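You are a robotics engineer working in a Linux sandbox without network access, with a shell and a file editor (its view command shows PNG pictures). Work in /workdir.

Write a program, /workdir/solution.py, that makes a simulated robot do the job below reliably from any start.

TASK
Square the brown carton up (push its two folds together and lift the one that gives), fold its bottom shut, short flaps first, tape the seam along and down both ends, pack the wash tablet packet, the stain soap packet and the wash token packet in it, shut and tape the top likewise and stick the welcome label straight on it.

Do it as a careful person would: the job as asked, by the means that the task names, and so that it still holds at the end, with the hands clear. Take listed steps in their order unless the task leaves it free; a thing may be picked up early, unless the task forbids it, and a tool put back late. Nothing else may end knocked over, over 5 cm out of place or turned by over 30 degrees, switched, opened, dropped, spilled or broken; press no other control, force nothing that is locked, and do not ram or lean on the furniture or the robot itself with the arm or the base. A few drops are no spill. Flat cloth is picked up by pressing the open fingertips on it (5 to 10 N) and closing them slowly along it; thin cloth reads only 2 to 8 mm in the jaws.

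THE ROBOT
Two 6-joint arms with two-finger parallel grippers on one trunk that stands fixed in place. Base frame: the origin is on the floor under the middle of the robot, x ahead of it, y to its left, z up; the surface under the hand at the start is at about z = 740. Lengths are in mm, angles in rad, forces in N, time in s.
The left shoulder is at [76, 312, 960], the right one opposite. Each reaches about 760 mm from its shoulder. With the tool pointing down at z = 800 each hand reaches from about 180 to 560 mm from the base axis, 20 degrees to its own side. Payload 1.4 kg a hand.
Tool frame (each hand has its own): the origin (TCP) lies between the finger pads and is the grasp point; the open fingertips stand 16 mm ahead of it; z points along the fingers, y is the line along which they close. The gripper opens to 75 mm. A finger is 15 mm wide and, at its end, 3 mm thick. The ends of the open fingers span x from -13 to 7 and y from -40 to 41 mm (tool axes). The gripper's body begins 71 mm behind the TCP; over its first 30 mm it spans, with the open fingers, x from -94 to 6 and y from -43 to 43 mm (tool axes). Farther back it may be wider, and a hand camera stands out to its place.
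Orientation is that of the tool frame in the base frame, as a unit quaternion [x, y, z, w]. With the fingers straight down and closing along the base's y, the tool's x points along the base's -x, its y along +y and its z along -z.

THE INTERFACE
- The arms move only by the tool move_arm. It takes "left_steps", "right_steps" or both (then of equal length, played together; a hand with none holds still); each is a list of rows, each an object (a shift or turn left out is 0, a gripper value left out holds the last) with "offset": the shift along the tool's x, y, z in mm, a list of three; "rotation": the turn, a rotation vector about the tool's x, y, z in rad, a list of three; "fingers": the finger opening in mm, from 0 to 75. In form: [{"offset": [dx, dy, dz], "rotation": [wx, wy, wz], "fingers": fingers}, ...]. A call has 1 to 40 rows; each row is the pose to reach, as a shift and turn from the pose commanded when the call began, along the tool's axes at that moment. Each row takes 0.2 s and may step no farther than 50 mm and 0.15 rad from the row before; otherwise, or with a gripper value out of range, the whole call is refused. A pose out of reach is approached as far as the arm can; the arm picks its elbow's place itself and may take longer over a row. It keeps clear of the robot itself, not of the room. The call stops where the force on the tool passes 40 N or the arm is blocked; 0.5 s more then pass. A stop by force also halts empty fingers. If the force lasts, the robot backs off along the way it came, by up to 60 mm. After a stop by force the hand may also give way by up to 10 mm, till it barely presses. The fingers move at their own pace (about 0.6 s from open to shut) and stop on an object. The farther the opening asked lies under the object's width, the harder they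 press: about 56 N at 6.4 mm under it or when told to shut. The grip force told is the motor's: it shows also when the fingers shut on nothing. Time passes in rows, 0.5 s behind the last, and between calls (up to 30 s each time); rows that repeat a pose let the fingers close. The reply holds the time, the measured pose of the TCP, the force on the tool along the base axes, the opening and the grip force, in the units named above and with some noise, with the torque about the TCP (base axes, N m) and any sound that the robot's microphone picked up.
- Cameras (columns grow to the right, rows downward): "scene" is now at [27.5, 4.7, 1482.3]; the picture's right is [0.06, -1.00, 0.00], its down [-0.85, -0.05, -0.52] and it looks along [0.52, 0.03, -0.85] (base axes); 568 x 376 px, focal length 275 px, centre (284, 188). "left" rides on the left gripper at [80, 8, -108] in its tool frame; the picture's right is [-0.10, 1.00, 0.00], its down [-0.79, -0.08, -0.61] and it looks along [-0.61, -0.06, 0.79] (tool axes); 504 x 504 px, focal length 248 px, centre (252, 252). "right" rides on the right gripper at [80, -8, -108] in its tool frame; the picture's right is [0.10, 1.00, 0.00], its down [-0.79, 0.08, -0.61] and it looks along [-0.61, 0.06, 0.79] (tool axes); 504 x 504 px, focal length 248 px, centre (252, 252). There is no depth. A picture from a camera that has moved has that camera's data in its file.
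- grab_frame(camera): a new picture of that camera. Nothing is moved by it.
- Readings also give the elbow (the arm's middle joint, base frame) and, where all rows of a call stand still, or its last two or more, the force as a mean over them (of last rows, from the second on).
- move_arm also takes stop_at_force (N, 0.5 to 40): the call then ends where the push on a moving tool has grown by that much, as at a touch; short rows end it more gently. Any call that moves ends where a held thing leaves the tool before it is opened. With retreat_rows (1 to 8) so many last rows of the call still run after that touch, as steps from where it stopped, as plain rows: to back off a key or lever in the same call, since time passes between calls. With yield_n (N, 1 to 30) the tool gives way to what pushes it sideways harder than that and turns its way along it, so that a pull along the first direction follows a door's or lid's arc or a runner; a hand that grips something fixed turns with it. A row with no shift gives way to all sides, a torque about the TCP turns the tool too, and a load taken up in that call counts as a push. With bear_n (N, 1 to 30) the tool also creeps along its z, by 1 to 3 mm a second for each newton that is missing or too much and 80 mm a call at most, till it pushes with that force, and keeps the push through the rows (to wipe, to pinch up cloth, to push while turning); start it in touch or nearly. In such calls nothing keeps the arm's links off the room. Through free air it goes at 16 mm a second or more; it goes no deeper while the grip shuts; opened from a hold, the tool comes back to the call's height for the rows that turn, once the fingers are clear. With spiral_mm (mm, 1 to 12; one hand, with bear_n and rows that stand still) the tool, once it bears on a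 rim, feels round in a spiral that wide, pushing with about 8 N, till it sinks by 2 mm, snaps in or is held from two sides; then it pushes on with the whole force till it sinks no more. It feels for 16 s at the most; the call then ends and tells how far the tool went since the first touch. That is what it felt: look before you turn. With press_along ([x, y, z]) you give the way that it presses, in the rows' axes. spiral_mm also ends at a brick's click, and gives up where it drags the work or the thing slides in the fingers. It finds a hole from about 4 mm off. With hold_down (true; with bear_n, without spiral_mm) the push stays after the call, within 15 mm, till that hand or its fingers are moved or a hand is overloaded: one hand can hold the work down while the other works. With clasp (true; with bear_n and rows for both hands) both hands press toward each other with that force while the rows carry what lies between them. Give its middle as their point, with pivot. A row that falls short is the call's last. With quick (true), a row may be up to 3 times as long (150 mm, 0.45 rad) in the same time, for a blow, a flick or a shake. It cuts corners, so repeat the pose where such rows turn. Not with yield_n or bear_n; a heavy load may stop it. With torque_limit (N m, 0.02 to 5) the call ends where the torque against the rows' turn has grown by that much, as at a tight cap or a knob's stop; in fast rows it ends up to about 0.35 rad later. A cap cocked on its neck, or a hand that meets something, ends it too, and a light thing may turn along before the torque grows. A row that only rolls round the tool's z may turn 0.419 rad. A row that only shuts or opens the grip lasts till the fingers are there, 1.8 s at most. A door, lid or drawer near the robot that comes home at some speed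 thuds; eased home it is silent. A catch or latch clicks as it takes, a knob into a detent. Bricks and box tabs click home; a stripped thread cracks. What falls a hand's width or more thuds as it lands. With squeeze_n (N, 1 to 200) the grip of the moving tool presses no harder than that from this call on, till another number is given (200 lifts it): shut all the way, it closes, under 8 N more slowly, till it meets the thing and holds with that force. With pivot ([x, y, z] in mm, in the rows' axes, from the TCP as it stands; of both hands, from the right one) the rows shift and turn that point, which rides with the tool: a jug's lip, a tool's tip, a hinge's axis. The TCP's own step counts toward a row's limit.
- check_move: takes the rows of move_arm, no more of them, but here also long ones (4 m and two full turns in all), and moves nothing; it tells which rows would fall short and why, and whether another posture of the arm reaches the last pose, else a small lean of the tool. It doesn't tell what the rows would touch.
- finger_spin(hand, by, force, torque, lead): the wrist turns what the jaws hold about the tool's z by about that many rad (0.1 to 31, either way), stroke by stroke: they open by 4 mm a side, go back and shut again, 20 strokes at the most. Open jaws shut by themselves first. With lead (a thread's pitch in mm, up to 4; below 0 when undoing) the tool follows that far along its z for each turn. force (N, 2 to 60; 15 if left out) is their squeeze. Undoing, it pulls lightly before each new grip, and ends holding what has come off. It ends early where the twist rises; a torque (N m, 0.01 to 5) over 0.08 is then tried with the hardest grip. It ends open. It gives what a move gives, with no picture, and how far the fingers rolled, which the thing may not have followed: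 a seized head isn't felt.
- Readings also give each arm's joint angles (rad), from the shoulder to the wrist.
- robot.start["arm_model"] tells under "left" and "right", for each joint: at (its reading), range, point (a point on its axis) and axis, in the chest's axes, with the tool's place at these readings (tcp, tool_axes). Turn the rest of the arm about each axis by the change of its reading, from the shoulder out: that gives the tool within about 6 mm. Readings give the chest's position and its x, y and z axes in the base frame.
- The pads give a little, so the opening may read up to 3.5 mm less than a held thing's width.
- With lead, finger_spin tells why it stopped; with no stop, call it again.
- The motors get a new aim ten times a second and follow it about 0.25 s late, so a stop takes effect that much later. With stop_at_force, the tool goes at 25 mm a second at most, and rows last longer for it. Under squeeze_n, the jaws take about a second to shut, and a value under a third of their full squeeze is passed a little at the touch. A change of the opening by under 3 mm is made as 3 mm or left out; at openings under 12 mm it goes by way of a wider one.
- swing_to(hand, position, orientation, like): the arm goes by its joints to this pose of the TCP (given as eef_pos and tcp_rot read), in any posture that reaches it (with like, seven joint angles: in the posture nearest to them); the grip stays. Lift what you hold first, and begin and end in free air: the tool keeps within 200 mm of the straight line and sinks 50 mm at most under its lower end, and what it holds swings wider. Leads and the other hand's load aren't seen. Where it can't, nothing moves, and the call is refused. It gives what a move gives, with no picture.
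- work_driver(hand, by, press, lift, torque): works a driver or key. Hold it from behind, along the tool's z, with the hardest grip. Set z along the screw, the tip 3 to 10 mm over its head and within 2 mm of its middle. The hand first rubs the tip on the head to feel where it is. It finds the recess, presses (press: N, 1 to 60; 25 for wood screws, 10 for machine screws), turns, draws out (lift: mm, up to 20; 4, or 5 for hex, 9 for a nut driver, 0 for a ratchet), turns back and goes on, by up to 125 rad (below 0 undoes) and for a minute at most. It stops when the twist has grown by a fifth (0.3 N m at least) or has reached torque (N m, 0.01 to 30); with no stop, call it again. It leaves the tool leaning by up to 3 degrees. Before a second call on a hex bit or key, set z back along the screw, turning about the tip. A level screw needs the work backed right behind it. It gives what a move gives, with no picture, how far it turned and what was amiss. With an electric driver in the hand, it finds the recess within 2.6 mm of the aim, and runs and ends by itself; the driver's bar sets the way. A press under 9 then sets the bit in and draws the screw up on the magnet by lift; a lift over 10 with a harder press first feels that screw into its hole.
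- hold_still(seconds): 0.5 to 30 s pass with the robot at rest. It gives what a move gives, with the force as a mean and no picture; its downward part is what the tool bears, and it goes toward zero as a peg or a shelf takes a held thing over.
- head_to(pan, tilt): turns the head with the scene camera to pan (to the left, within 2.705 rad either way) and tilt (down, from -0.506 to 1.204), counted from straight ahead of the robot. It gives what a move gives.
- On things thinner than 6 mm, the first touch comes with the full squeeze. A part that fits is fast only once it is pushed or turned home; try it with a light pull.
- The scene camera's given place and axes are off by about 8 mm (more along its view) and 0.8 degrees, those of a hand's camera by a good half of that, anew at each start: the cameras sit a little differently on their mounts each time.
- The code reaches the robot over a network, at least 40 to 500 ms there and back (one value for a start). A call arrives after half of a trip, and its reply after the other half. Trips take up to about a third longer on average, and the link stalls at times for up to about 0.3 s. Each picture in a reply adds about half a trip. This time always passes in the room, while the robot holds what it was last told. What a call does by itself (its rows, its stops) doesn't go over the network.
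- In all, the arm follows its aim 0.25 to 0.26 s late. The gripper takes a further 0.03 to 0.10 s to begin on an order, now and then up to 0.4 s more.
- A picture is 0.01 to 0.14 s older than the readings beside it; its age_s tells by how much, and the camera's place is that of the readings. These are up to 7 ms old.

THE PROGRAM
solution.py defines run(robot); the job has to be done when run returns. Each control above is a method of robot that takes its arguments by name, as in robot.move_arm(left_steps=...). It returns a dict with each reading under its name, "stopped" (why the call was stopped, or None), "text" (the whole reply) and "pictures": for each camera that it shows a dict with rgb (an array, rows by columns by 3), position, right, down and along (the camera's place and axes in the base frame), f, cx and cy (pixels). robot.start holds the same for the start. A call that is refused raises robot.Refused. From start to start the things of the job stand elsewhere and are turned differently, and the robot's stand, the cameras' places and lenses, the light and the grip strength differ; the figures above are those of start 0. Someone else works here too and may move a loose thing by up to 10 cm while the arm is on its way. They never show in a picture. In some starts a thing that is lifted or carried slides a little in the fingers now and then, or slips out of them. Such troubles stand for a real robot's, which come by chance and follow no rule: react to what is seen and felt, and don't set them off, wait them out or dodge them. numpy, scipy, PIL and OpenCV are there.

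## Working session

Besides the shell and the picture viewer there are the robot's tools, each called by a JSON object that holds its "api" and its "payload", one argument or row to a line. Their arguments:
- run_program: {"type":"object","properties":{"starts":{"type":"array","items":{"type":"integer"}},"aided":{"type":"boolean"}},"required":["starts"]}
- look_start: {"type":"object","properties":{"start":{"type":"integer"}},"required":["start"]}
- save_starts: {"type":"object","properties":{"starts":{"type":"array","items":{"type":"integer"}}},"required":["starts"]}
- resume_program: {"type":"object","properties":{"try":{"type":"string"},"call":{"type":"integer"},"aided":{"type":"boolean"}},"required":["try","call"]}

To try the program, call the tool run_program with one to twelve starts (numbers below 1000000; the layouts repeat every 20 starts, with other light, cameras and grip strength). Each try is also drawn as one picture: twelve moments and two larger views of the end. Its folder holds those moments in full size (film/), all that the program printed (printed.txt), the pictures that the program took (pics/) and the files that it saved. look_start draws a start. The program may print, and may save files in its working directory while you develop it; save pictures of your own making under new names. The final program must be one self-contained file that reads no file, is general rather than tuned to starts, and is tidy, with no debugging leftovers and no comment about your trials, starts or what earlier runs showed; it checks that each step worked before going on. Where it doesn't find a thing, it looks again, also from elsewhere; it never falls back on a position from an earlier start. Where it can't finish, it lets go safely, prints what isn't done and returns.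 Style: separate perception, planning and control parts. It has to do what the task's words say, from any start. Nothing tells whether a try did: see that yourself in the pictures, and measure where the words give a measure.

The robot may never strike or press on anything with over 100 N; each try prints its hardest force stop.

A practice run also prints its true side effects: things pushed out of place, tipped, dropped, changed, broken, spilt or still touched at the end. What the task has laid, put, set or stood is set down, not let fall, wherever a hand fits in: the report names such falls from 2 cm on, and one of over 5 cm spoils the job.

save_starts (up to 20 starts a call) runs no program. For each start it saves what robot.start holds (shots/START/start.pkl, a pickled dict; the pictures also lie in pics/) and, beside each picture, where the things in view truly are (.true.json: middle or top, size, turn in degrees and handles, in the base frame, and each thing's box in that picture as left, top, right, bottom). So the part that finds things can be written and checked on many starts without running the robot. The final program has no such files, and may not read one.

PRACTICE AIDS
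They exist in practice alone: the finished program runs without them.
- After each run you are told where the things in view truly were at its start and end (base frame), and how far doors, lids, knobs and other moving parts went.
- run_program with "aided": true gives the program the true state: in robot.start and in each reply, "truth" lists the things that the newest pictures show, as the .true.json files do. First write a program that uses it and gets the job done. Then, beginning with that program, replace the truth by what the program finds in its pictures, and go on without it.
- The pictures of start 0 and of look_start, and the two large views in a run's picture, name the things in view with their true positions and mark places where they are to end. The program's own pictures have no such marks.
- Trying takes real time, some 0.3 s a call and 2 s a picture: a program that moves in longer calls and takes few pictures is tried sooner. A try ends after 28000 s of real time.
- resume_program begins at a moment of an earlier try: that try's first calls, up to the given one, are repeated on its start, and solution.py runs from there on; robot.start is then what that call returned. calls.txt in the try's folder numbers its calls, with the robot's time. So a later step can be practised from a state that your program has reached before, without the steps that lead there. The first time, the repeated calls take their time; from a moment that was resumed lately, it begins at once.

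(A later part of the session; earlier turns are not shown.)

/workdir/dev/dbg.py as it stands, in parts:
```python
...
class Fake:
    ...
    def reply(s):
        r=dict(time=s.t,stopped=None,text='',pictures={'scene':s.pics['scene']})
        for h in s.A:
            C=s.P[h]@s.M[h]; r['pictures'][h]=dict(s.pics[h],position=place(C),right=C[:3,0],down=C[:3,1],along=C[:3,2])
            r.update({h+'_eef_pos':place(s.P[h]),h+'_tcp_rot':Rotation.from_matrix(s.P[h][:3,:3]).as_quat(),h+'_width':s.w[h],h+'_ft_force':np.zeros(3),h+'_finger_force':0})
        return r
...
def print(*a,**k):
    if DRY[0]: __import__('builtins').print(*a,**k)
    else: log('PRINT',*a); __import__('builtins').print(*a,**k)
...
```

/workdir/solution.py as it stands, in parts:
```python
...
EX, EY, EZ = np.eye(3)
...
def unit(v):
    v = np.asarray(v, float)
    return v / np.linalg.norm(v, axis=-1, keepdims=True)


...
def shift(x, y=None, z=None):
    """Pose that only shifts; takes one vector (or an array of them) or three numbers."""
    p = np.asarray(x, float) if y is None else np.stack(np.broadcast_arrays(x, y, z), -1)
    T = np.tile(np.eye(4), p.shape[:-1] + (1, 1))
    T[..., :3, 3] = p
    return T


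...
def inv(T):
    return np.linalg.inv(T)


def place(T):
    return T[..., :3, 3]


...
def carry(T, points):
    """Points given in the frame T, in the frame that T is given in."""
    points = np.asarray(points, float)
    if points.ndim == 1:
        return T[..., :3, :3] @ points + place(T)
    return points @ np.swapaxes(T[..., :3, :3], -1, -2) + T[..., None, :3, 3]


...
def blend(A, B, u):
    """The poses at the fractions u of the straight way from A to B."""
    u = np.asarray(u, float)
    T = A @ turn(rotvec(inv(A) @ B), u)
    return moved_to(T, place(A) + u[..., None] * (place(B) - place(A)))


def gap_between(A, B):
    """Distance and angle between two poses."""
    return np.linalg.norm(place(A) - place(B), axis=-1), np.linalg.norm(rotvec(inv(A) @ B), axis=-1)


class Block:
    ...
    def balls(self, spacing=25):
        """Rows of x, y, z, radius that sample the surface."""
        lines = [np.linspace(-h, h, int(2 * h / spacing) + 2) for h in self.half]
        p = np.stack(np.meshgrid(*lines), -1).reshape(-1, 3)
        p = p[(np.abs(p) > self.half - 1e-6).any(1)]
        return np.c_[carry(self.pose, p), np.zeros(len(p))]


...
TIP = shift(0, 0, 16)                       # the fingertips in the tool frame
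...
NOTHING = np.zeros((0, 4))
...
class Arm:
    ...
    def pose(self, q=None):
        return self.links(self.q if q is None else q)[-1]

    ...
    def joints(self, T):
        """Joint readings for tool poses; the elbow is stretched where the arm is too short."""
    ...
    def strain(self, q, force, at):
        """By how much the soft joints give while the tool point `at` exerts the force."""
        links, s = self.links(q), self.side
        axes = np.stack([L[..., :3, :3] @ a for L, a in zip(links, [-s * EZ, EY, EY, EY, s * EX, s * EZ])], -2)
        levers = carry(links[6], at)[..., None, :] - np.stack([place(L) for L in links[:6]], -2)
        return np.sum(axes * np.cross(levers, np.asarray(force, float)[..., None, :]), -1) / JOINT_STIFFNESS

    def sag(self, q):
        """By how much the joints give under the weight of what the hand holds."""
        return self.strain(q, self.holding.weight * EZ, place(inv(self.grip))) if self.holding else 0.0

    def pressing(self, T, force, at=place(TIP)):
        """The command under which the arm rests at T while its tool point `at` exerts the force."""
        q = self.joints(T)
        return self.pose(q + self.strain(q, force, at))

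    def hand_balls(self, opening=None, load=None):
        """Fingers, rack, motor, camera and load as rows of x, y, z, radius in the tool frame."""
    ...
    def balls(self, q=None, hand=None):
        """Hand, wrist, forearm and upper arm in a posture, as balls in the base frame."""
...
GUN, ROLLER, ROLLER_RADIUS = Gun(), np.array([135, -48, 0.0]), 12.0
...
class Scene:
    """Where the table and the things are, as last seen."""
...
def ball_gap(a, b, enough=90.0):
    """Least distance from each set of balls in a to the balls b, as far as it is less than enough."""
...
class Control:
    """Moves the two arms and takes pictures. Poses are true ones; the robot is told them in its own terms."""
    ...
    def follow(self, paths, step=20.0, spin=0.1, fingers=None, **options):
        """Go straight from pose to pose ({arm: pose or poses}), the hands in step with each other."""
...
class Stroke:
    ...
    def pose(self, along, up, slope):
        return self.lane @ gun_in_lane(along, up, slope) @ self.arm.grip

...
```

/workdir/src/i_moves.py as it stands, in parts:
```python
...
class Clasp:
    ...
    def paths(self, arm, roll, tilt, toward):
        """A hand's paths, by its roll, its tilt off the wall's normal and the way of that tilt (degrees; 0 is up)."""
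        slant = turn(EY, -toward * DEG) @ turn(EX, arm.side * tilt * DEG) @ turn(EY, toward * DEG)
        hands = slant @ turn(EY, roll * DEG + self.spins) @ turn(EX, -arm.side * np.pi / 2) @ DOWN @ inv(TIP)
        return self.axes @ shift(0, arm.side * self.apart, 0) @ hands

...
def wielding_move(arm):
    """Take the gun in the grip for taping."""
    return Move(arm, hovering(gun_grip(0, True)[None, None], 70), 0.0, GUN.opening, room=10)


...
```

```bash
cd /workdir/runs/123_start122; awk '{printf "%s:%s:%s ", $1,$2,substr($4,1,1)} END{print ""}' calls.txt | fold -w 200 | sed -n 9,30p; cat ../../dev/pv.py; cat ../../src/b_arm.py | sed -n 1,133p
```

```text
m 148:249.4:g 149:249.7:g 150:250.0:g 151:254.0:m 152:256.5:m 153:256.7:g 154:257.0:g 155:257.3:g 156:259.6:m 157:264.9:m 158:266.8:m 159:269.0:m 160:271.0:m 161:273.0:m 162:273.9:m 163:275.1:m 164:27
6.5:m 165:277.6:m 166:279.1:m 167:281.5:m 168:283.0:m 169:285.9:m 170:288.6:m 171:288.8:g 172:289.1:g 173:289.4:g 174:293.4:m 175:293.6:g 176:293.9:g 177:296.6:m 178:298.0:m 179:303.7:m 180:304.6:m 18
1:305.5:m 182:306.8:m 183:308.0:m 184:311.2:m 185:311.4:g 186:311.7:g 187:312.0:g 188:315.9:m 189:318.2:m 190:318.4:g 191:318.7:g 192:319.0:g 193:321.6:m 194:322.5:m 195:323.4:m 196:324.7:m 197:325.8:
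m 198:326.9:m 199:328.0:m 200:329.1:m 201:330.1:m 202:331.2:m 203:332.1:m 204:333.2:m 205:334.3:m 206:335.6:m 207:337.1:m 208:338.9:m 209:342.0:m 210:342.2:g 211:342.5:g 212:342.8:g 213:348.6:m 214:35
2.4:m 215:352.6:g 216:352.9:g 217:353.1:g 218:355.9:m 219:356.8:m 220:357.7:m 221:358.6:m 222:360.1:m 223:361.1:m 224:362.2:m 225:363.3:m 226:364.4:m 227:365.5:m 228:366.6:m 229:367.5:m 230:368.5:m 23
1:369.6:m 232:370.9:m 233:372.6:m 234:374.3:m 235:377.4:m 236:377.6:g 237:377.8:g 238:378.1:g 239:379.4:g 240:383.2:m 241:383.4:g 242:383.6:g 243:386.4:m 244:387.3:m 245:388.6:m 246:392.0:m 247:392.9:
m 248:394.2:m 249:395.5:m 250:396.6:m 251:398.4:m 252:398.6:g 253:398.9:g 254:405.9:m 255:406.0:g 256:406.3:g 257:409.3:m 258:410.2:m 259:411.5:m 260:411.6:g 261:414.3:m 262:417.4:m 263:417.6:g 264:41
7.8:g 265:419.8:m 266:421.5:m 267:423.8:m 268:425.5:m 269:426.4:m 270:428.0:m 271:428.2:g 272:428.5:g 273:438.6:m 274:444.9:m 275:445.1:g 276:445.3:g 277:447.0:m 278:447.9:m 279:450.5:m 280:451.4:m 28
1:453.5:m 282:454.4:m 283:455.7:m 284:457.2:m 285:458.3:m 286:460.8:m 287:462.1:m 288:463.8:m 289:465.9:m 290:467.4:m 291:469.9:m 292:473.1:m 293:474.8:m 294:476.9:m 295:478.5:m 296:480.8:m 297:483.1:
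m 298:485.2:m 299:486.9:m 300:488.6:m 301:490.4:m 302:492.0:m 303:493.8:m 304:495.2:m 305:496.7:m 306:498.2:m 307:500.5:m 308:504.6:m 309:506.2:m 310:508.7:m 311:512.1:m 312:514.2:m 313:515.9:m 314:51
7.6:m 315:519.1:m 316:522.4:m 317:531.8:m 318:540.5:m 319:544.4:m 320:546.3:m 321:547.4:m 322:548.3:m 323:549.6:m 324:551.9:m 325:553.4:m 326:555.6:m 327:555.8:g 328:556.1:g 329:561.6:m 330:561.8:g 33
1:566.0:m 332:568.7:m 333:568.8:g 334:569.3:g 335:569.6:g 336:570.8:g 337:576.7:m 338:576.9:g 339:577.2:g 340:579.4:m 341:579.5:g 342:579.8:g 343:583.2:m 344:584.5:m 345:586.0:m 346:586.9:m 347:588.6:
m 348:593.9:m 349:594.1:g 350:594.4:g 351:594.7:g 352:595.9:g 353:601.5:m 354:601.7:g 355:602.0:g 356:605.3:m 357:606.2:m 358:607.1:m 359:608.4:m 360:608.5:g 361:610.8:m 362:614.1:m 363:614.3:g 364:61
4.6:g 365:616.7:m 366:617.6:m 367:618.4:m 368:619.5:m 369:622.0:m 370:623.7:m 371:624.6:m 372:626.3:m 373:626.4:g 374:626.7:g 375:637.2:m 376:644.8:m 377:645.0:g 378:645.3:g 379:647.1:m 380:648.5:m 38
1:650.8:m 382:651.7:m 383:653.6:m 384:654.7:m 385:656.2:m 386:657.7:m 387:658.7:m 388:661.6:m 389:663.0:m 390:664.5:m 391:665.4:m 392:666.3:m 393:668.2:m 394:669.8:m 395:671.9:m 396:673.6:m 397:674.9:
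m 398:676.5:m 399:679.7:m 400:690.0:m 401:698.7:m 402:701.2:m 403:703.1:m 404:704.0:m 405:704.9:m 406:705.7:m 407:707.0:m 408:709.3:m 409:710.4:m 410:712.5:m 411:712.6:g 412:712.9:g 413:717.2:m 414:72
2.6:m 415:722.7:g 416:723.0:g 417:723.3:g 418:724.7:g 419:729.7:m 420:733.5:m 421:733.6:g 422:733.9:g 423:734.2:g 424:736.6:m 425:738.1:m 426:739.0:m 427:741.5:m 428:743.8:m 429:745.5:m 430:746.6:m 43
1:749.4:m 432:750.9:m 433:751.1:g 434:751.4:g 435:751.7:g 436:754.8:m 437:757.3:m 438:757.5:g 439:757.8:g 440:758.0:g 441:760.5:m 442:761.8:m 443:762.7:m 444:763.6:m 445:766.1:m 446:768.4:m 447:770.1:
m 448:771.2:m 449:774.1:m 450:775.5:m 451:775.7:g 452:776.0:g 453:776.3:g 454:783.1:m 455:783.3:g 456:783.6:g 457:787.5:m 458:788.4:m 459:789.2:m 460:790.5:m 461:790.7:g 462:793.0:m 463:797.0:m 464:79
7.2:g 465:797.5:g 466:799.5:m 467:800.4:m 468:801.8:m 469:804.1:m 470:805.7:m 471:806.6:m 472:808.1:m 473:808.3:g 474:808.6:g 475:818.7:m 476:826.5:m 477:826.7:g 478:827.0:g 479:828.6:m 480:830.3:m 48
1:832.3:m 482:833.2:m 483:835.3:m 484:836.6:m 485:838.3:m 486:840.2:m 487:841.8:m 488:843.5:m 489:845.0:m 490:848.1:m 491:857.5:m 492:860.8:m 493:862.6:m 494:863.5:m 495:864.4:m 496:865.3:m 497:866.6:
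m 498:868.5:m 499:869.6:m 500:871.6:m 501:871.8:g 502:872.1:g 503:876.3:m 504:881.6:m 505:881.8:g 506:882.1:g 507:882.4:g 508:883.6:g 509:888.7:m 510:891.4:m 511:891.6:g 512:891.9:g 513:892.1:g 514:89
import cv2,glob,sys,os,numpy as np
def picat(run,call):
    d='/workdir/runs/'+run
    F=sorted(glob.glob(d+'/pics/*.png'),key=lambda s:int(os.path.basename(s).split('_')[0]))
    calls=[int(l.split()[0]) for l in open(d+'/calls.txt') if 'grab_frame' in l]; calls=calls[-len(F):]
    return dict(zip(calls,F[-len(calls):]))[call]
if __name__=='__main__':
    I=[]
    for a in sys.argv[1:]:
        r,c=a.split(':'); I.append(cv2.imread(picat(r,int(c))))
    h=max(i.shape[0] for i in I); w=max(i.shape[1] for i in I); I=[np.pad(i,((0,h-i.shape[0]),(0,w-i.shape[1]),(0,0))) for i in I]
    n=min(3,len(I)) if len(I)!=4 else 2; I+=[I[0]*0]*(-len(I)%n)
    cv2.imwrite('/tmp/a.png',np.vstack([np.hstack(I[i:i+n]) for i in range(0,len(I),n)]))
# ======================================================================================================================
# Models: the arms
# ======================================================================================================================

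DOWN = turn(EY, np.pi)
TIP = shift(0, 0, 16)                       # the fingertips in the tool frame
WRIST = np.array([-44, 0, -166.3])          # where the last two axes meet, in the tool frame
UPPER_ARM, FOREARM, FOREARM_BEND, WRIST_LINK = 264.0, np.hypot(245, 60), np.arctan2(60, 245), 74.0
JOINT_LOW = np.array([-2.583, -1.536, 0.035, -1.536, 0.035, -2.059])
JOINT_HIGH = np.array([3.019, 2.059, 3.054, 1.536, 3.107, 2.059])
JOINT_STIFFNESS = np.array([80, 80, 80, 10, 10, 10]) * 1000.0      # N mm / rad
OPEN = 75.0
NOTHING = np.zeros((0, 4))


def joint_margin(q):
    """How far (rad) a posture is from the joints' stops, a stretched elbow, and a hand folded to the arm."""
    return np.min([np.minimum(q - JOINT_LOW, JOINT_HIGH - q).min(-1), (q[..., 2] - FOREARM_BEND - 0.25) / 2,
                   3.7 - q[..., 2] - q[..., 3]], 0)


def within_limits(q, margin=0.02):
    q = np.clip(q, JOINT_LOW + margin, JOINT_HIGH - margin)
    q[..., 2] = np.maximum(q[..., 2], FOREARM_BEND + 0.15 + 3 * margin)
    return q


def finger_balls(opening):
    """Points on the two wedge-shaped fingers, in the tool frame."""
    level, back = [-45, -42, -32, -27, -20, -5, 16], [-98, -98, -68, -58, -45, -28, -7]
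    thick = [36, 34, 28, 25, 20, 10, 3]
    rows = []
    for z in (16, 8, 0, -8, -17, -26, -34, -42):
        x0, t = np.interp(z, level, back), np.interp(z, level, thick)
        for x in np.linspace(x0, 7, int((7 - x0) / 20) + 2):
            rows += [(x, s * (opening / 2 + y), z, 0) for s in (-1, 1) for y in ((0, t) if opening > 8 else (t,))]
    return np.array(rows)


class Arm:
    """One arm: where its links lie for given joint readings, and what is known of its present state."""
    holding, grip = None, HERE      # the thing in its fingers, and the tool's pose in that thing's frame

    def __init__(self, name):
        self.name, self.side = name, 1 if name == "left" else -1
        self.base, self.zero = shift(60, 300 * self.side, 960), np.zeros(6)     # zero: true joint angles less readings
        self.camera = np.eye(4)                                                 # the hand's camera in the tool frame
        self.q, self.width, self.other = np.zeros(6), OPEN, None

    def links(self, q):
        """Frames at the six joints and at the TCP."""
        s, q = self.side, np.moveaxis(q + self.zero, -1, 0)
        steps = [self.base @ turn(EZ, -s * q[0]), shift(20, 0, 0) @ turn(EY, q[1]),
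                 shift(0, 0, UPPER_ARM) @ turn(EY, q[2] - np.pi / 2), shift(245, 0, 60) @ turn(EY, q[3] - np.pi / 2),
                 shift(0, 0, -WRIST_LINK) @ turn(EX, s * (q[4] - np.pi / 2)), turn(EZ, s * q[5]), DOWN @ shift(-WRIST)]
        return list(itertools.accumulate(steps, np.matmul))

    def pose(self, q=None):
        return self.links(self.q if q is None else q)[-1]

    def tip(self):
        return place(self.pose() @ TIP)

    def joints(self, T):
        """Joint readings for tool poses; the elbow is stretched where the arm is too short."""
        T = inv(self.base) @ T
        w = carry(T, WRIST)
        azimuth = np.arctan2(w[..., 1], w[..., 0])
        R = turn(EZ, -azimuth) @ T @ DOWN
        sway = np.arcsin(np.clip(-R[..., 1, 2], -1, 1))
        pitch, roll = np.arctan2(R[..., 0, 2], R[..., 2, 2]), np.arctan2(R[..., 1, 0], R[..., 1, 1])
        out = np.hypot(w[..., 0], w[..., 1]) - 20 + WRIST_LINK * np.sin(pitch)
        up = w[..., 2] + WRIST_LINK * np.cos(pitch)
        cosine = (out ** 2 + up ** 2 - UPPER_ARM ** 2 - FOREARM ** 2) / (2 * UPPER_ARM * FOREARM)
        bend = np.arccos(np.clip(cosine, -1, 1))
        shoulder = np.arctan2(out, up) - np.arctan2(FOREARM * np.sin(bend), UPPER_ARM + FOREARM * np.cos(bend))
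        elbow, s = bend + FOREARM_BEND, self.side
        return np.stack([-s * azimuth, shoulder, elbow, wrap(pitch + np.pi - shoulder - elbow),
                         s * sway + np.pi / 2, s * roll], -1) - self.zero

    def emptied(self):
        """Whether what it should hold has slipped out of its fingers."""
        return self.holding is not None and self.width < self.holding.width - 7

    def margin(self, T):
        return joint_margin(self.joints(T))

    def strain(self, q, force, at):
        """By how much the soft joints give while the tool point `at` exerts the force."""
        links, s = self.links(q), self.side
        axes = np.stack([L[..., :3, :3] @ a for L, a in zip(links, [-s * EZ, EY, EY, EY, s * EX, s * EZ])], -2)
        levers = carry(links[6], at)[..., None, :] - np.stack([place(L) for L in links[:6]], -2)
        return np.sum(axes * np.cross(levers, np.asarray(force, float)[..., None, :]), -1) / JOINT_STIFFNESS

    def sag(self, q):
        """By how much the joints give under the weight of what the hand holds."""
        return self.strain(q, self.holding.weight * EZ, place(inv(self.grip))) if self.holding else 0.0

    def pressing(self, T, force, at=place(TIP)):
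        """The command under which the arm rests at T while its tool point `at` exerts the force."""
        q = self.joints(T)
        return self.pose(q + self.strain(q, force, at))

    def hand_balls(self, opening=None, load=None):
        """Fingers, rack, motor, camera and load as rows of x, y, z, radius in the tool frame."""
        opening = self.width if opening is None else opening
        if load is None:
            load = carry_balls(inv(self.grip), self.holding.hull()) if self.holding else NOTHING
        half = 31 + 0.375 * opening
        rack = [(x, y, -58, 16) for x in np.linspace(-82, -9, 4) for y in np.linspace(-half, half, 5)]
        body = [(x, y, -86, 16) for x in (-78, -44, -10) for y in (-26, 0, 26)]
        motor = [(-44, 0, z, 31) for z in np.linspace(-100, -170, 4)]
        camera = [(x, 8 * self.side, z, r) for x, z, r in ((84, -120, 22), (56, -112, 14), (32, -104, 14), (10, -100, 14))]
        return np.r_[finger_balls(opening), rack + body + motor + camera, load]

    def balls(self, q=None, hand=None):
        """Hand, wrist, forearm and upper arm in a posture, as balls in the base frame."""
        links = self.links(self.q if q is None else q)
        upper = np.array([(0, 0, z, 40) for z in (165, 215)], float)
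        forearm = np.array([(x, 0, 60 * min(1, x / 70), 36) for x in (0, 60, 120, 180, 245)])
        wrist = np.array([(0, 0, 0, 42), (35, 0, -40, 34), (50, 0, -74, 33), (78, 0, -74, 33)], float)
        return np.concatenate([carry_balls(links[6], self.hand_balls() if hand is None else hand),
                               carry_balls(links[3], wrist), carry_balls(links[2], forearm), carry_balls(links[1], upper)], -2)

    def hiding(self):
        """Balls that cover all of the arm that may be in a camera's way."""
        links, balls = self.links(self.q), self.balls()
        upper = np.array([(0, 0, z, 44) for z in np.linspace(-20, UPPER_ARM, 8)])
        fore = np.array([(x, 0, 60 * min(1, x / 70), 40) for x in (30, 90, 150, 210)])
        balls[:, 3] = np.maximum(balls[:, 3] + 4, 11)
        return np.r_[balls, carry_balls(links[1], upper), carry_balls(links[2], fore)]
```

View /workdir/runs/123_start122/film.png

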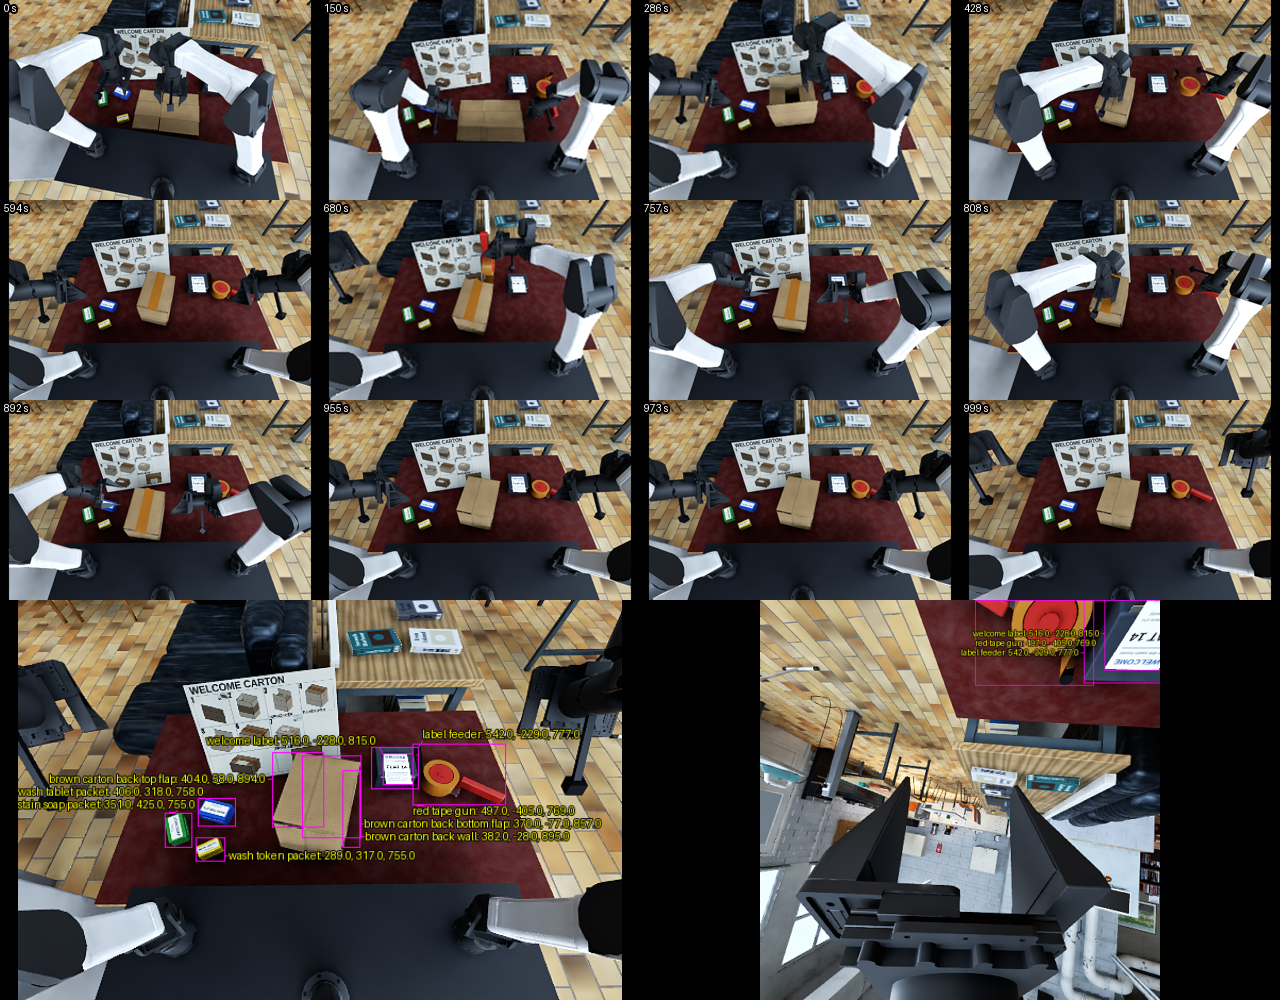

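```bash
cd /workdir/dev; grep -n "blocked" ../runs/120_start100/log.txt | head; n=$(grep -n "blocked" ../runs/120_start100/log.txt | head -1 | cut -d: -f1); sed -n "$((n-14)),$((n+4))p" ../runs/120_start100/log.txt | cut -c1-260; grep -n "def _play" -A28 dbg.py; grep -n "STROKE\|ROLLING_FORCE\|def on_top\|def gun_in_lane\|^END\|CUT_DEPTH" -A1 ../src/i_moves.py | head -50
```

```text
1188:   HALT stopped in row 12 (right hand): the arm was blocked; the commanded pose is now the measured one gap 27
1190:RAISE a move ended early: stopped in row 12 (right hand): the arm was blocked; the commanded pose is now the measured one follow:1862 < roll:1970 < down_near_end:2006 < lay_strip:2817 < tape_seam:2733 < step:3198 < attempt:2953 < run:3203 < <module>:74 < _run_code:88 < _r
1192:PRINT Trouble (tape the top): a move ended early: stopped in row 12 (right hand): the arm was blocked; the commanded pose is now the measured one.
1199:   HALT stopped in row 5 (right hand): the arm was blocked; the commanded pose is now the measured one gap 53
1433:   HALT stopped in row 18 (left hand): the arm was blocked (hand on something outside); the commanded pose is now the measured one gap 90
1434:RAISE a move ended early: stopped in row 18 (left hand): the arm was blocked (hand on something outside); the commanded pose is now the measured one follow:1862 < slide:2311 < place_for_label:2846 < stick_label:2833 < step:3198 < attempt:2953 < run:3203 < <module>:74 < _run_code:88 < _run_module_as
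1435:PRINT Trouble (stick the label on): a move ended early: stopped in row 18 (left hand): the arm was blocked (hand on something outside); the commanded pose is now the measured one.
      held err [1.9 8.3 3.5] yaw -22.0 tilt 89
  roll [70.2  2.1 12.5] [70. 12. 44.] (0, -6.0) ['rip']
   #712 t1235 r [ 275  182 1007] lag [12 10 67] F [1 2 0] w 21.8 m0.47 ('heard', 'rip')
      held err [1.4 8.9 3.1] yaw -21.0 tilt 89
  roll [89.   0.6 13.1] [88. 12. 42.] (0, -6.0) ['rip']
   #713 t1236 r [ 255  189 1004] lag [11 10 64] F [1 0 0] w 21.8 m0.46 ('heard', 'rip')
      held err [1.  8.1 3. ] yaw -21.0 tilt 89
  roll [106.9   0.2  13. ] [106.  12.  41.] (0, -6.0) ['rip']
   #714 t1239 l [475 147 882] lag [-1 -1 -2] F [-1  0 -1] w 0.0 m0.29
   #715 t1240 l [466 117 883] lag [ 0 -1 -2] F [5 0 0] w 0.0 m0.38
   #716 t1242 l [467 117 850] lag [ 1 -1  5] F [-1  0  0] w 0.0 m0.43
   #717 t1245 l [465 121 842] lag [ 25 -35  66] F [ 1  0 21] w 0.0 m0.43
   #718 t1249 r [241 193 987] lag [ -2  -2 -18] F [-1  0 -3] w 21.8 m0.51
      box [461  94 -21] z792 tilt0 up0 W87 BT=90 FT=90 LT=97 RB=90 RT=92
   HALT stopped in row 12 (right hand): the arm was blocked; the commanded pose is now the measured one gap 27
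      held err [-2.2  9.7  0.9] yaw -22.0 tilt 86
RAISE a move ended early: stopped in row 12 (right hand): the arm was blocked; the commanded pose is now the measured one follow:1862 < roll:1970 < down_near_end:2006 < lay_strip:2817 < tape_seam:2733 < step:3198 < attempt:2953 < run:3203 < <module>:74 < _run_
  roll [122.6   6.5  -5.6] [113.  13.  40.] (0, 0) []
PRINT Trouble (tape the top): a move ended early: stopped in row 12 (right hand): the arm was blocked; the commanded pose is now the measured one.
233:END = LONG / 2 + BOARD + ROLLER_RADIUS      # the roller's middle when it lies on an end wall
234:ROLLING_FORCE, HOLDING_FORCE = 6.0, 20.0    # tape sticks from about 4 N on; the carton must not slide under that
235:START_DEPTH, CUT_DEPTH = 33.0, 42.0         # how far down the ends the roller goes; the tape reaches a little farther
236-# The roller's way round the carton: along, up, and the slope of the gun's handle.
237:STROKE = np.array([[-END - 25, 22, 92], [-END, -START_DEPTH, 95], [-END, 0, 90],
238-                   [-100, 12, 88], [-40, 12, 62], [50, 12, 46], [112, 12, 40],
239:                   [END + 9, -16, 38], [END, -CUT_DEPTH, 38], [END, -CUT_DEPTH, 54], [END + 30, -38, 54]])
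240-
--
247:def gun_in_lane(along, up, slope):
248-    """The gun with its roller at a place of the lane and its handle rising ahead at a slope (degrees)."""
--
253:def on_top(along):
254-    """The gun's place in the lane when its roller is so far along the top."""
255:    return along, ROLLER_RADIUS, np.interp(along, *STROKE[3:7, [0, 2]].T)
256-
--
266:    stroke, over_top, down_end = map(rolling, (STROKE, [on_top(along) for along in range(-90, 111, 40)], STROKE[-5:]))
267-    pitch, = grid([18, 12, 25])
```

```bash
cd /workdir/runs; grep -l "blocked" */printed.txt | tail -30; grep -h "blocked" 1[12]*/printed.txt | cut -c1-140 | sort | uniq -c | sort -rn | head -20
```

```text
099_start20/printed.txt
105_start42/printed.txt
119_start100/printed.txt
120_start100/printed.txt
123_start122/printed.txt
      2 Trouble (stick the label on): a move ended early: stopped in row 18 (left hand): the arm was blocked (hand on something outside); the comman
      1 Trouble (tape the top): a move ended early: stopped in row 12 (right hand): the arm was blocked; the commanded pose is now the measured one.
      1 Trouble (tape the bottom): a move ended early: stopped in row 11 (right hand): the arm was blocked; the commanded pose is now the measured o
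```

```bash
cd /workdir/dev; cat go.sh; grep -n "def wielding_move" -A6 ../src/i_moves.py; sed -n 240,256p ../src/i_moves.py; cat > /tmp/exp.py <<'E'

MODE='same'
def run(robot):
    c=Control(robot,Scene()); a=c.right
    a.holding=GUN; a.grip=wielding_move(a).paths[0][1]
    at=carry(inv(a.grip),ROLLER)
    def show(tag):
        d,r=gap_between(a.pose(c.told[a]),a.pose())
        print(tag,c.halted,'roller',carry(a.pose(),at).round(1),'told-measured %.1f mm %.3f rad'%(d,r),(c.told[a]-a.q).round(3),c.reply['right_ft_force'],c.reply['time'])
    q=a.q.copy(); T=a.pose()
    c.told[a]=q+a.strain(q,-6*EZ,at)+a.sag(q)
    show('start')
    ahead=unit(np.r_[(T@inv(a.grip))[:2,0],0])
    goal=shift(7*ahead+[0,0,1])@T
    print('sag',gap_between(a.pose(q+a.sag(q)),T),a.sag(q).round(3),'ahead',ahead)
    try:
        if MODE=='same': c.follow({a:goal},6)
        if MODE=='split':
            c.follow({a:a.pressing(blend(T,goal,0.5),-3*EZ,at)},6); show('half')
            c.follow({a:goal},6)
        if MODE=='fast': c.follow({a:goal},15)
    except Trouble as e: print(e)
    show('end')
E
cat ../src/[a-y]_*.py /tmp/exp.py > ../solution.py
```

```text
#!/bin/bash
# go.sh [number of steps] [experiment file]: development build
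cd /workdir/dev; (cat extra.py $2; echo "STOP[0]=${1:-None}") > x0.py; ./mk.sh x0.py
242:def wielding_move(arm):
243-    """Take the gun in the grip for taping."""
244-    return Move(arm, hovering(gun_grip(0, True)[None, None], 70), 0.0, GUN.opening, room=10)
245-
246-
247-def gun_in_lane(along, up, slope):
248-    """The gun with its roller at a place of the lane and its handle rising ahead at a slope (degrees)."""


def wielding_move(arm):
    """Take the gun in the grip for taping."""
    return Move(arm, hovering(gun_grip(0, True)[None, None], 70), 0.0, GUN.opening, room=10)


def gun_in_lane(along, up, slope):
    """The gun with its roller at a place of the lane and its handle rising ahead at a slope (degrees)."""
    upright = frame(np.zeros(3), EY, -EX)
    return shift(along, 0, up) @ turn(EY, -np.asarray(slope) * DEG) @ upright @ shift(-ROLLER)


def on_top(along):
    """The gun's place in the lane when its roller is so far along the top."""
    return along, ROLLER_RADIUS, np.interp(along, *STROKE[3:7, [0, 2]].T)
```

{"api": "resume_program", "payload": {
  "try": "123_start122",
  "call": 310
}}

```text
start 122: the program crashed; ended at 509 s after 0 calls; force stops 0; side effects: wc carton back bottom is still touched; wc gun is still touched; picture: runs/125_start122/film.png
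truly, at the start (base frame, mm): brown carton middle [334.0, 103.0, 742.0], turned -88.0 degrees; wash tablet packet middle [406.0, 318.0, 758.0], turned 73.0 degrees; brown carton inside top [289.0, 102.0, 818.0], turned -88.0 degrees; stain soap packet middle [351.0, 425.0, 755.0], turned -156.0 degrees; wash token packet middle [246.0, 266.0, 755.0], turned -65.0 degrees; welcome label middle [516.0, -228.0, 815.0], turned -92.0 degrees; brown carton back bottom flap middle [249.0, -49.0, 751.0], turned to 0.0 degrees (shut 90.0, open 0.0); brown carton back wall middle [338.0, -47.0, 751.0], turned to 178.0 degrees (shut 90.0, open 0.0); brown carton left wall middle [333.0, 138.0, 748.0], turned to 2.0 degrees (shut 90.0, open 0.0); brown carton left bottom flap middle [248.0, 136.0, 748.0], turned to 0.0 degrees (shut 90.0, open 0.0); brown carton front bottom flap middle [245.0, 101.0, 742.0], turned to 0.0 degrees (shut 90.0, open 0.0); brown carton left top flap middle [417.0, 141.0, 748.0], turned to 0.0 degrees (shut 90.0, open 0.0); brown carton back top flap middle [427.0, -44.0, 751.0], turned to 0.0 degrees (shut 90.0, open 0.0); brown carton front top flap middle [422.0, 106.0, 742.0], turned to 0.0 degrees (shut 90.0, open 0.0); leaflet middle [645.0, 157.0, 873.0], turned -80.0 degrees; label feeder middle [542.0, -229.0, 777.0], turned -92.0 degrees
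truly, at the end (base frame, mm): brown carton middle [375.0, -50.0, 866.0], turned -15.0 degrees; wash tablet packet middle [406.0, 318.0, 758.0], turned 73.0 degrees; brown carton inside top [394.0, 24.0, 911.0], turned -15.0 degrees; stain soap packet middle [351.0, 425.0, 755.0], turned -156.0 degrees; wash token packet middle [289.0, 317.0, 755.0], turned -63.0 degrees; welcome label middle [516.0, -228.0, 815.0], turned -92.0 degrees; brown carton back bottom flap middle [411.0, 60.0, 917.0], turned to 90.4 degrees (shut 90.0, open 0.0); brown carton front bottom flap middle [385.0, -13.0, 917.0], turned to 90.4 degrees (shut 90.0, open 0.0); brown carton left bottom flap middle [326.0, 40.0, 910.0], turned to 94.9 degrees (shut 90.0, open 0.0); red tape gun middle [227.0, 70.0, 1060.0], turned -14.0 degrees; brown carton back wall middle [420.0, 97.0, 866.0], turned to 92.6 degrees (shut 90.0, open 0.0); brown carton left wall middle [290.0, 52.0, 866.0], turned to 87.4 degrees (shut 90.0, open 0.0); brown carton back top flap middle [420.0, 95.0, 778.0], turned to 1.9 degrees (shut 90.0, open 0.0); brown carton front top flap middle [375.0, -50.0, 778.0], turned to 0.3 degrees (shut 90.0, open 0.0); brown carton left top flap middle [290.0, 51.0, 782.0], turned to 1.2 degrees (shut 90.0, open 0.0); leaflet middle [645.0, 157.0, 873.0], turned -80.0 degrees
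truly, parts that move: brown carton back bottom flap turns from 90 (shut) to 0 (open) degrees: 0 at the start, -2.3 to 90.4 on the way, 90.4 at the end; brown carton back wall turns from 90 (shut) to 0 (open) degrees: 178 at the start, 45 to 178 on the way, 92.6 at the end; brown carton left wall turns from 90 (shut) to 0 (open) degrees: 2 at the start, 2 to 135 on the way, 87.4 at the end; brown carton left bottom flap turns from 90 (shut) to 0 (open) degrees: 0 at the start, -0.4 to 165.8 on the way, 94.9 at the end; brown carton front bottom flap turns from 90 (shut) to 0 (open) degrees: 0 at the start, -0.2 to 90.4 on the way, 90.4 at the end; brown carton left top flap turns from 90 (shut) to 0 (open) degrees: 0 at the start, 0 to 4 on the way, 1.2 at the end; brown carton back top flap turns from 90 (shut) to 0 (open) degrees: 0 at the start, -2.2 to 4.4 on the way, 1.9 at the end; brown carton front top flap turns from 90 (shut) to 0 (open) degrees: 0 at the start, -2.3 to 4.8 on the way, 0.3 at the end
Traceback (most recent call last):
  File "solution.py", line 3033, in run
    c=Control(robot,Scene()); a=c.right
  File "solution.py", line 1798, in __init__
    nominal.camera = inv(nominal.pose(self.told[arm])) @ told_pose(robot.start["pictures"][arm.name])
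                                                                   ~~~~~~~~~~~~~~~~~~~~~~~^^^^^^^^^^
KeyError: 'left'
```

```bash
cd /workdir/dev; sed -i "s/^def run(robot):/def run(robot):\n    robot.start['pictures']={n:robot.grab_frame(camera=n)['pictures'][n] for n in ('left','right')}/" /tmp/exp.py; cat ../src/[a-y]_*.py /tmp/exp.py > ../solution.py
```

```text
(no output)
```

{"api": "resume_program", "payload": {
  "try": "123_start122",
  "call": 310
}}

```text
start 122: the program ran to its end; ended at 512 s after 3 calls; force stops 0; side effects: wc carton back bottom is still touched; wc gun is still touched; picture: runs/126_start122/film.png
truly, at the start (base frame, mm): brown carton middle [334.0, 103.0, 742.0], turned -88.0 degrees; wash tablet packet middle [406.0, 318.0, 758.0], turned 73.0 degrees; brown carton inside top [289.0, 102.0, 818.0], turned -88.0 degrees; stain soap packet middle [351.0, 425.0, 755.0], turned -156.0 degrees; wash token packet middle [246.0, 266.0, 755.0], turned -65.0 degrees; welcome label middle [516.0, -228.0, 815.0], turned -92.0 degrees; brown carton back bottom flap middle [249.0, -49.0, 751.0], turned to 0.0 degrees (shut 90.0, open 0.0); brown carton back wall middle [338.0, -47.0, 751.0], turned to 178.0 degrees (shut 90.0, open 0.0); brown carton left wall middle [333.0, 138.0, 748.0], turned to 2.0 degrees (shut 90.0, open 0.0); brown carton left bottom flap middle [248.0, 136.0, 748.0], turned to 0.0 degrees (shut 90.0, open 0.0); brown carton front bottom flap middle [245.0, 101.0, 742.0], turned to 0.0 degrees (shut 90.0, open 0.0); brown carton left top flap middle [417.0, 141.0, 748.0], turned to 0.0 degrees (shut 90.0, open 0.0); brown carton back top flap middle [427.0, -44.0, 751.0], turned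 to 0.0 degrees (shut 90.0, open 0.0); brown carton front top flap middle [422.0, 106.0, 742.0], turned to 0.0 degrees (shut 90.0, open 0.0); leaflet middle [645.0, 157.0, 873.0], turned -80.0 degrees; label feeder middle [542.0, -229.0, 777.0], turned -92.0 degrees
truly, at the end (base frame, mm): brown carton middle [375.0, -50.0, 866.0], turned -15.0 degrees; wash tablet packet middle [406.0, 318.0, 758.0], turned 73.0 degrees; brown carton inside top [394.0, 24.0, 911.0], turned -15.0 degrees; wash token packet middle [289.0, 317.0, 755.0], turned -63.0 degrees; welcome label middle [516.0, -228.0, 815.0], turned -92.0 degrees; brown carton back bottom flap middle [411.0, 60.0, 917.0], turned to 90.5 degrees (shut 90.0, open 0.0); brown carton front bottom flap middle [385.0, -13.0, 917.0], turned to 90.4 degrees (shut 90.0, open 0.0); brown carton left bottom flap middle [326.0, 40.0, 910.0], turned to 94.9 degrees (shut 90.0, open 0.0); red tape gun middle [227.0, 72.0, 1060.0], turned -13.0 degrees; brown carton back wall middle [420.0, 97.0, 866.0], turned to 92.6 degrees (shut 90.0, open 0.0); brown carton left wall middle [290.0, 52.0, 866.0], turned to 87.4 degrees (shut 90.0, open 0.0); brown carton right wall middle [506.0, -5.0, 866.0], turned to 87.4 degrees (shut 90.0, open 0.0); brown carton front top flap middle [375.0, -50.0, 778.0], turned to 0.3 degrees (shut 90.0, open 0.0); leaflet middle [645.0, 157.0, 873.0], turned -80.0 degrees; label feeder middle [542.0, -229.0, 777.0], turned -92.0 degrees
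truly, parts that move: brown carton back bottom flap turns from 90 (shut) to 0 (open) degrees: 0 at the start, 0 to 90.5 on the way, 90.5 at the end; brown carton back wall turns from 90 (shut) to 0 (open) degrees: 178 at the start, 92.6 to 178 on the way, 92.6 at the end; brown carton left wall turns from 90 (shut) to 0 (open) degrees: 2 at the start, 2 to 87.4 on the way, 87.4 at the end; brown carton left bottom flap turns from 90 (shut) to 0 (open) degrees: 0 at the start, 0 to 94.9 on the way, 94.9 at the end; brown carton front bottom flap turns from 90 (shut) to 0 (open) degrees: 0 at the start, 0 to 90.4 on the way, 90.4 at the end; brown carton left top flap turns from 90 (shut) to 0 (open) degrees: 0 at the start, 0 to 0 on the way, 0 at the end; brown carton back top flap turns from 90 (shut) to 0 (open) degrees: 0 at the start, 0 to 0 on the way, 0 at the end; brown carton front top flap turns from 90 (shut) to 0 (open) degrees: 0 at the start, 0 to 0.3 on the way, 0.3 at the end
start None roller [284.5  56.6 950.3] told-measured 14.2 mm 0.062 rad [0.    0.006 0.007 0.029 0.003 0.051] [0.0, 0.2, 1.0] 508.7
sag (np.float64(47.25579283129587), np.float64(0.15457284850520042)) [ 0.    -0.022 -0.027 -0.106 -0.003 -0.038] ahead [ 0.97566304 -0.21927526  0.        ]
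a move ended early: right hand out of reach, approached as far as the arm can: row 11 (row 11: the arm would meet the other arm; short by 5.0 mm and 0.017 rad)
end right hand out of reach, approached as far as the arm can: row 11 (row 11: the arm would meet the other arm; short by 5.0 mm and 0.017 rad) roller [290.   58.2 954.9] told-measured 14.3 mm 0.063 rad [0.    0.006 0.007 0.029 0.003 0.051] [-0.1, 0.2, -3.7] 512.2
```

```bash
cd /workdir/dev; sed -n 256,290p ../src/i_moves.py; grep -n "HALT" -B12 -A6 dbg.py | head -60; cat ../runs/126_start122/printed.txt >/dev/null; grep -h "meet the other arm" ../runs/1[12]*/printed.txt | cut -c1-200 | sort | uniq -c
```

```text
def taping_moves(arms):
    """The right hand's stroke, and the left hand's holds meanwhile: astride the seam, beside it and behind the gun."""
    top, (left, right), grip = LANE[2, 3], arms, gun_grip(0, True)

    def rolling(places):
        paths = LANE @ gun_in_lane(*np.transpose(places))[None] @ grip
        return Move(right, paths, 0.0, 22, carry_balls(inv(grip), GUN.hull()))

    stroke, over_top, down_end = map(rolling, (STROKE, [on_top(along) for along in range(-90, 111, 40)], STROKE[-5:]))
    pitch, = grid([18, 12, 25])
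    astride = Move(left, reaching(left, -50, 0, top + np.array([75, 0]), 0, pitch), np.abs(pitch[:, 0] - 18) / 100, 60)
    pitch, lean = grid([0, 15, 30], [40, 50])
    beside = Move(left, reaching(left, 0, 60, top + np.array([40, 0]), lean, pitch),
                  (np.abs(pitch - 15) + lean - 40)[:, 0] / 200, meanwhile=over_top, push=12)
    x, y, pitch, lean, roll = grid([0, 30], [8, 30], [0, 15, 30], [0, 15, 30], [-90, -45, 0, 45, 90])
    behind = Move(left, reaching(left, x, y, top + np.array([40, 0]), lean, pitch, roll),
                  (y / 2 + pitch + lean + np.abs(roll) / 5)[:, 0] / 150, room=18, meanwhile=down_end, push=HOLDING_FORCE)
    return [stroke, astride, beside, behind]


BITE, DROOP = 16.0, 14.0        # how much of the label goes between the fingers, and by how many degrees the rest hangs down
STIFF_END = 37.0                # a pinched label bends no nearer to its end than this
ROLLS, LABEL_OPENING = (90, -90), 40.0


def label_pinch(y, z, slope, roll):
    """The tool in the label's frame: it points along the label, down at a slope (degrees), finger over finger."""
    return shift(0, y, z) @ ACROSS @ turn(EY, (slope - 90) * DEG) @ DOWN @ turn(EZ, roll * DEG) @ inv(TIP)


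def peeling_move(arm, roll):
    """Get the jaws round the label's overhanging end, lift that end until it lies along them, and draw it off."""
    slope, = grid(np.arange(15, 56, 5))
8-    _LOG[0].write(' '.join(str(x) for x in a)+'\n'); _LOG[0].flush()
9-_play=Control.play
10-def _logged(s,rows,fingers=None,**o):
11-    n=len(s.sounds); ok=_play(s,rows,fingers,**o)
12-    if not DRY[0] or os.environ.get('V'):
13-      for a in rows:
14-        log('   #%d t%.0f'%(CALLS[0],s.reply['time']),a.name[0],a.tip().round().astype(int),'lag',(a.tip()-place(rows[a][-1]@TIP)).round().astype(int),'F',np.round(s.reply[a.name+'_ft_force']).astype(int),'w',a.width,'m%.2f'%joint_margin(a.q),*[(k,v) for k,v in s.reply.items() if 'heard' in k or 'sound' in k])
15-      T,W,fl=carton_from_truth(s.robot.truth,STATE.get('W',2)); STATE['W']=W
16-      if T is not None:
17-        m='      box %s z%.0f tilt%.0f up%.0f W%.0f %s'%(xyy(T),T[2,3],np.degrees(np.arccos(min(1,np.abs(T[2,:3]).max()))),np.degrees(np.arccos(np.clip(T[2,2],-1,1))),W,flaps(fl))
18-        if m!=STATE.get('m'): log(m)
19-        STATE['m']=m
20:    if s.halted: log('   HALT',s.halted,'gap %.0f'%ball_gap(s.left.balls(),s.right.balls()))
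21-    if not DRY[0]:
22-      for a in rows:
23-        if a.holding and a.holding is not PEELED:
24-          P=true_things(s.robot.truth).get(a.holding); t=s.robot.truth.get(NAMES.get(a.holding.name,a.holding.name))
25-          if t: log('      held err',np.subtract(t['centre'],place(a.pose()@inv(a.grip))),'yaw',t['yaw'],'tilt',t.get('tilt'))
26-      for k,v in s.robot.truth.items():
      1 Trouble (stick the label on): a move ended early: right hand out of reach, approached as far as the arm can: row 6 (row 6: the arm would meet the other arm; short by 5.0 mm and 0.0 rad).
      1 a move ended early: right hand out of reach, approached as far as the arm can: row 11 (row 11: the arm would meet the other arm; short by 5.0 mm and 0.017 rad)
      1 end right hand out of reach, approached as far as the arm can: row 11 (row 11: the arm would meet the other arm; short by 5.0 mm and 0.017 rad) roller [290.   58.2 954.9] told-measured 14.3 mm 0.063 r
```

```bash
cd /workdir/dev; grep -n "meanwhile\|claimed\|push=" ../src/*.py | cut -c1-170; grep -n "def closing_moves" -A8 ../src/i_moves.py; grep -n "def letting_go" -A8 ../src/i_moves.py; cat d.sh; cat >> /tmp/exp.py <<'E'
    l=c.left; tl=l.q+l.strain(l.q,-20*EZ,place(TIP))
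    print('Q',repr(l.q.round(4)),repr(q.round(4)))
    for name,ql in (('meas',l.q),('told',tl)):
        for nr,qr in (('meas',q),('told',a.joints(goal)+a.sag(q))):
            print('left',name,'right',nr,'gap %.1f'%ball_gap(l.balls(ql),a.balls(qr,a.hand_balls(22,NOTHING))),'with gun %.1f'%ball_gap(l.balls(ql),a.balls(qr)))
E
sed -i "s/^MODE='same'/MODE='none'/" /tmp/exp.py; cat ../src/[a-y]_*.py /tmp/exp.py > ../solution.py
```

```text
../src/h_planning.py:71:    def __init__(self, arm, paths, cost=0.0, opening=0.0, load=NOTHING, room=15.0, meanwhile=None, push=0.0):
../src/h_planning.py:75:        self.meanwhile = meanwhile      # a move of the other hand, with one way, that this one has to leave room for
../src/h_planning.py:83:        move.paths, move.meanwhile = T @ self.paths, self.meanwhile and self.meanwhile.within(T)
../src/h_planning.py:89:    def claimed(self, work):
../src/h_planning.py:104:        other = self.meanwhile.claimed(work) if self.meanwhile else other
../src/i_moves.py:259:    """The right hand's stroke, and the left hand's holds meanwhile: astride the seam, beside it and behind the gun."""
../src/i_moves.py:271:                  (np.abs(pitch - 15) + lean - 40)[:, 0] / 200, meanwhile=over_top, push=12)
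../src/i_moves.py:274:                  (y / 2 + pitch + lean + np.abs(roll) / 5)[:, 0] / 150, room=18, meanwhile=down_end, push=HOLDING_FORCE)
../src/n_stroke.py:18:    def roll(self, along, up, slope, push=(0, 0), feel=10.0, gain=0.6):
334:def closing_moves(arms):
335-    return taping_moves(arms) + long_flap_moves(arms[0]) + long_flap_moves(arms[1])
336-
337-
322:def letting_go(arm, path):
323-    """The room that a hand needs at the end of its path with the label."""
324-    balls = np.concatenate(arm.balls(arm.joints(path[5:])))
325-    balls[:, 3] += np.where(balls[:, 3] > 0, 25, 5)
326-    return balls
327-
328-
329-def crosswise_moves(arms, stance):
330-    """All that is done while the seam runs from left to right."""
#!/bin/bash
# d.sh "steps" starts...: dry runs on two cores
S="$1"; shift; printf '%s\n' "$@" | OMP_NUM_THREADS=1 OPENBLAS_NUM_THREADS=1 xargs -P2 -I{} sh -c "python3 /workdir/dev/p4.py '$S' {} 2>&1 | tail -${N:-8} | paste -s | tr -s ' \t' ' ' | cut -c1-${W:-330}" | sort -k2 -n
```

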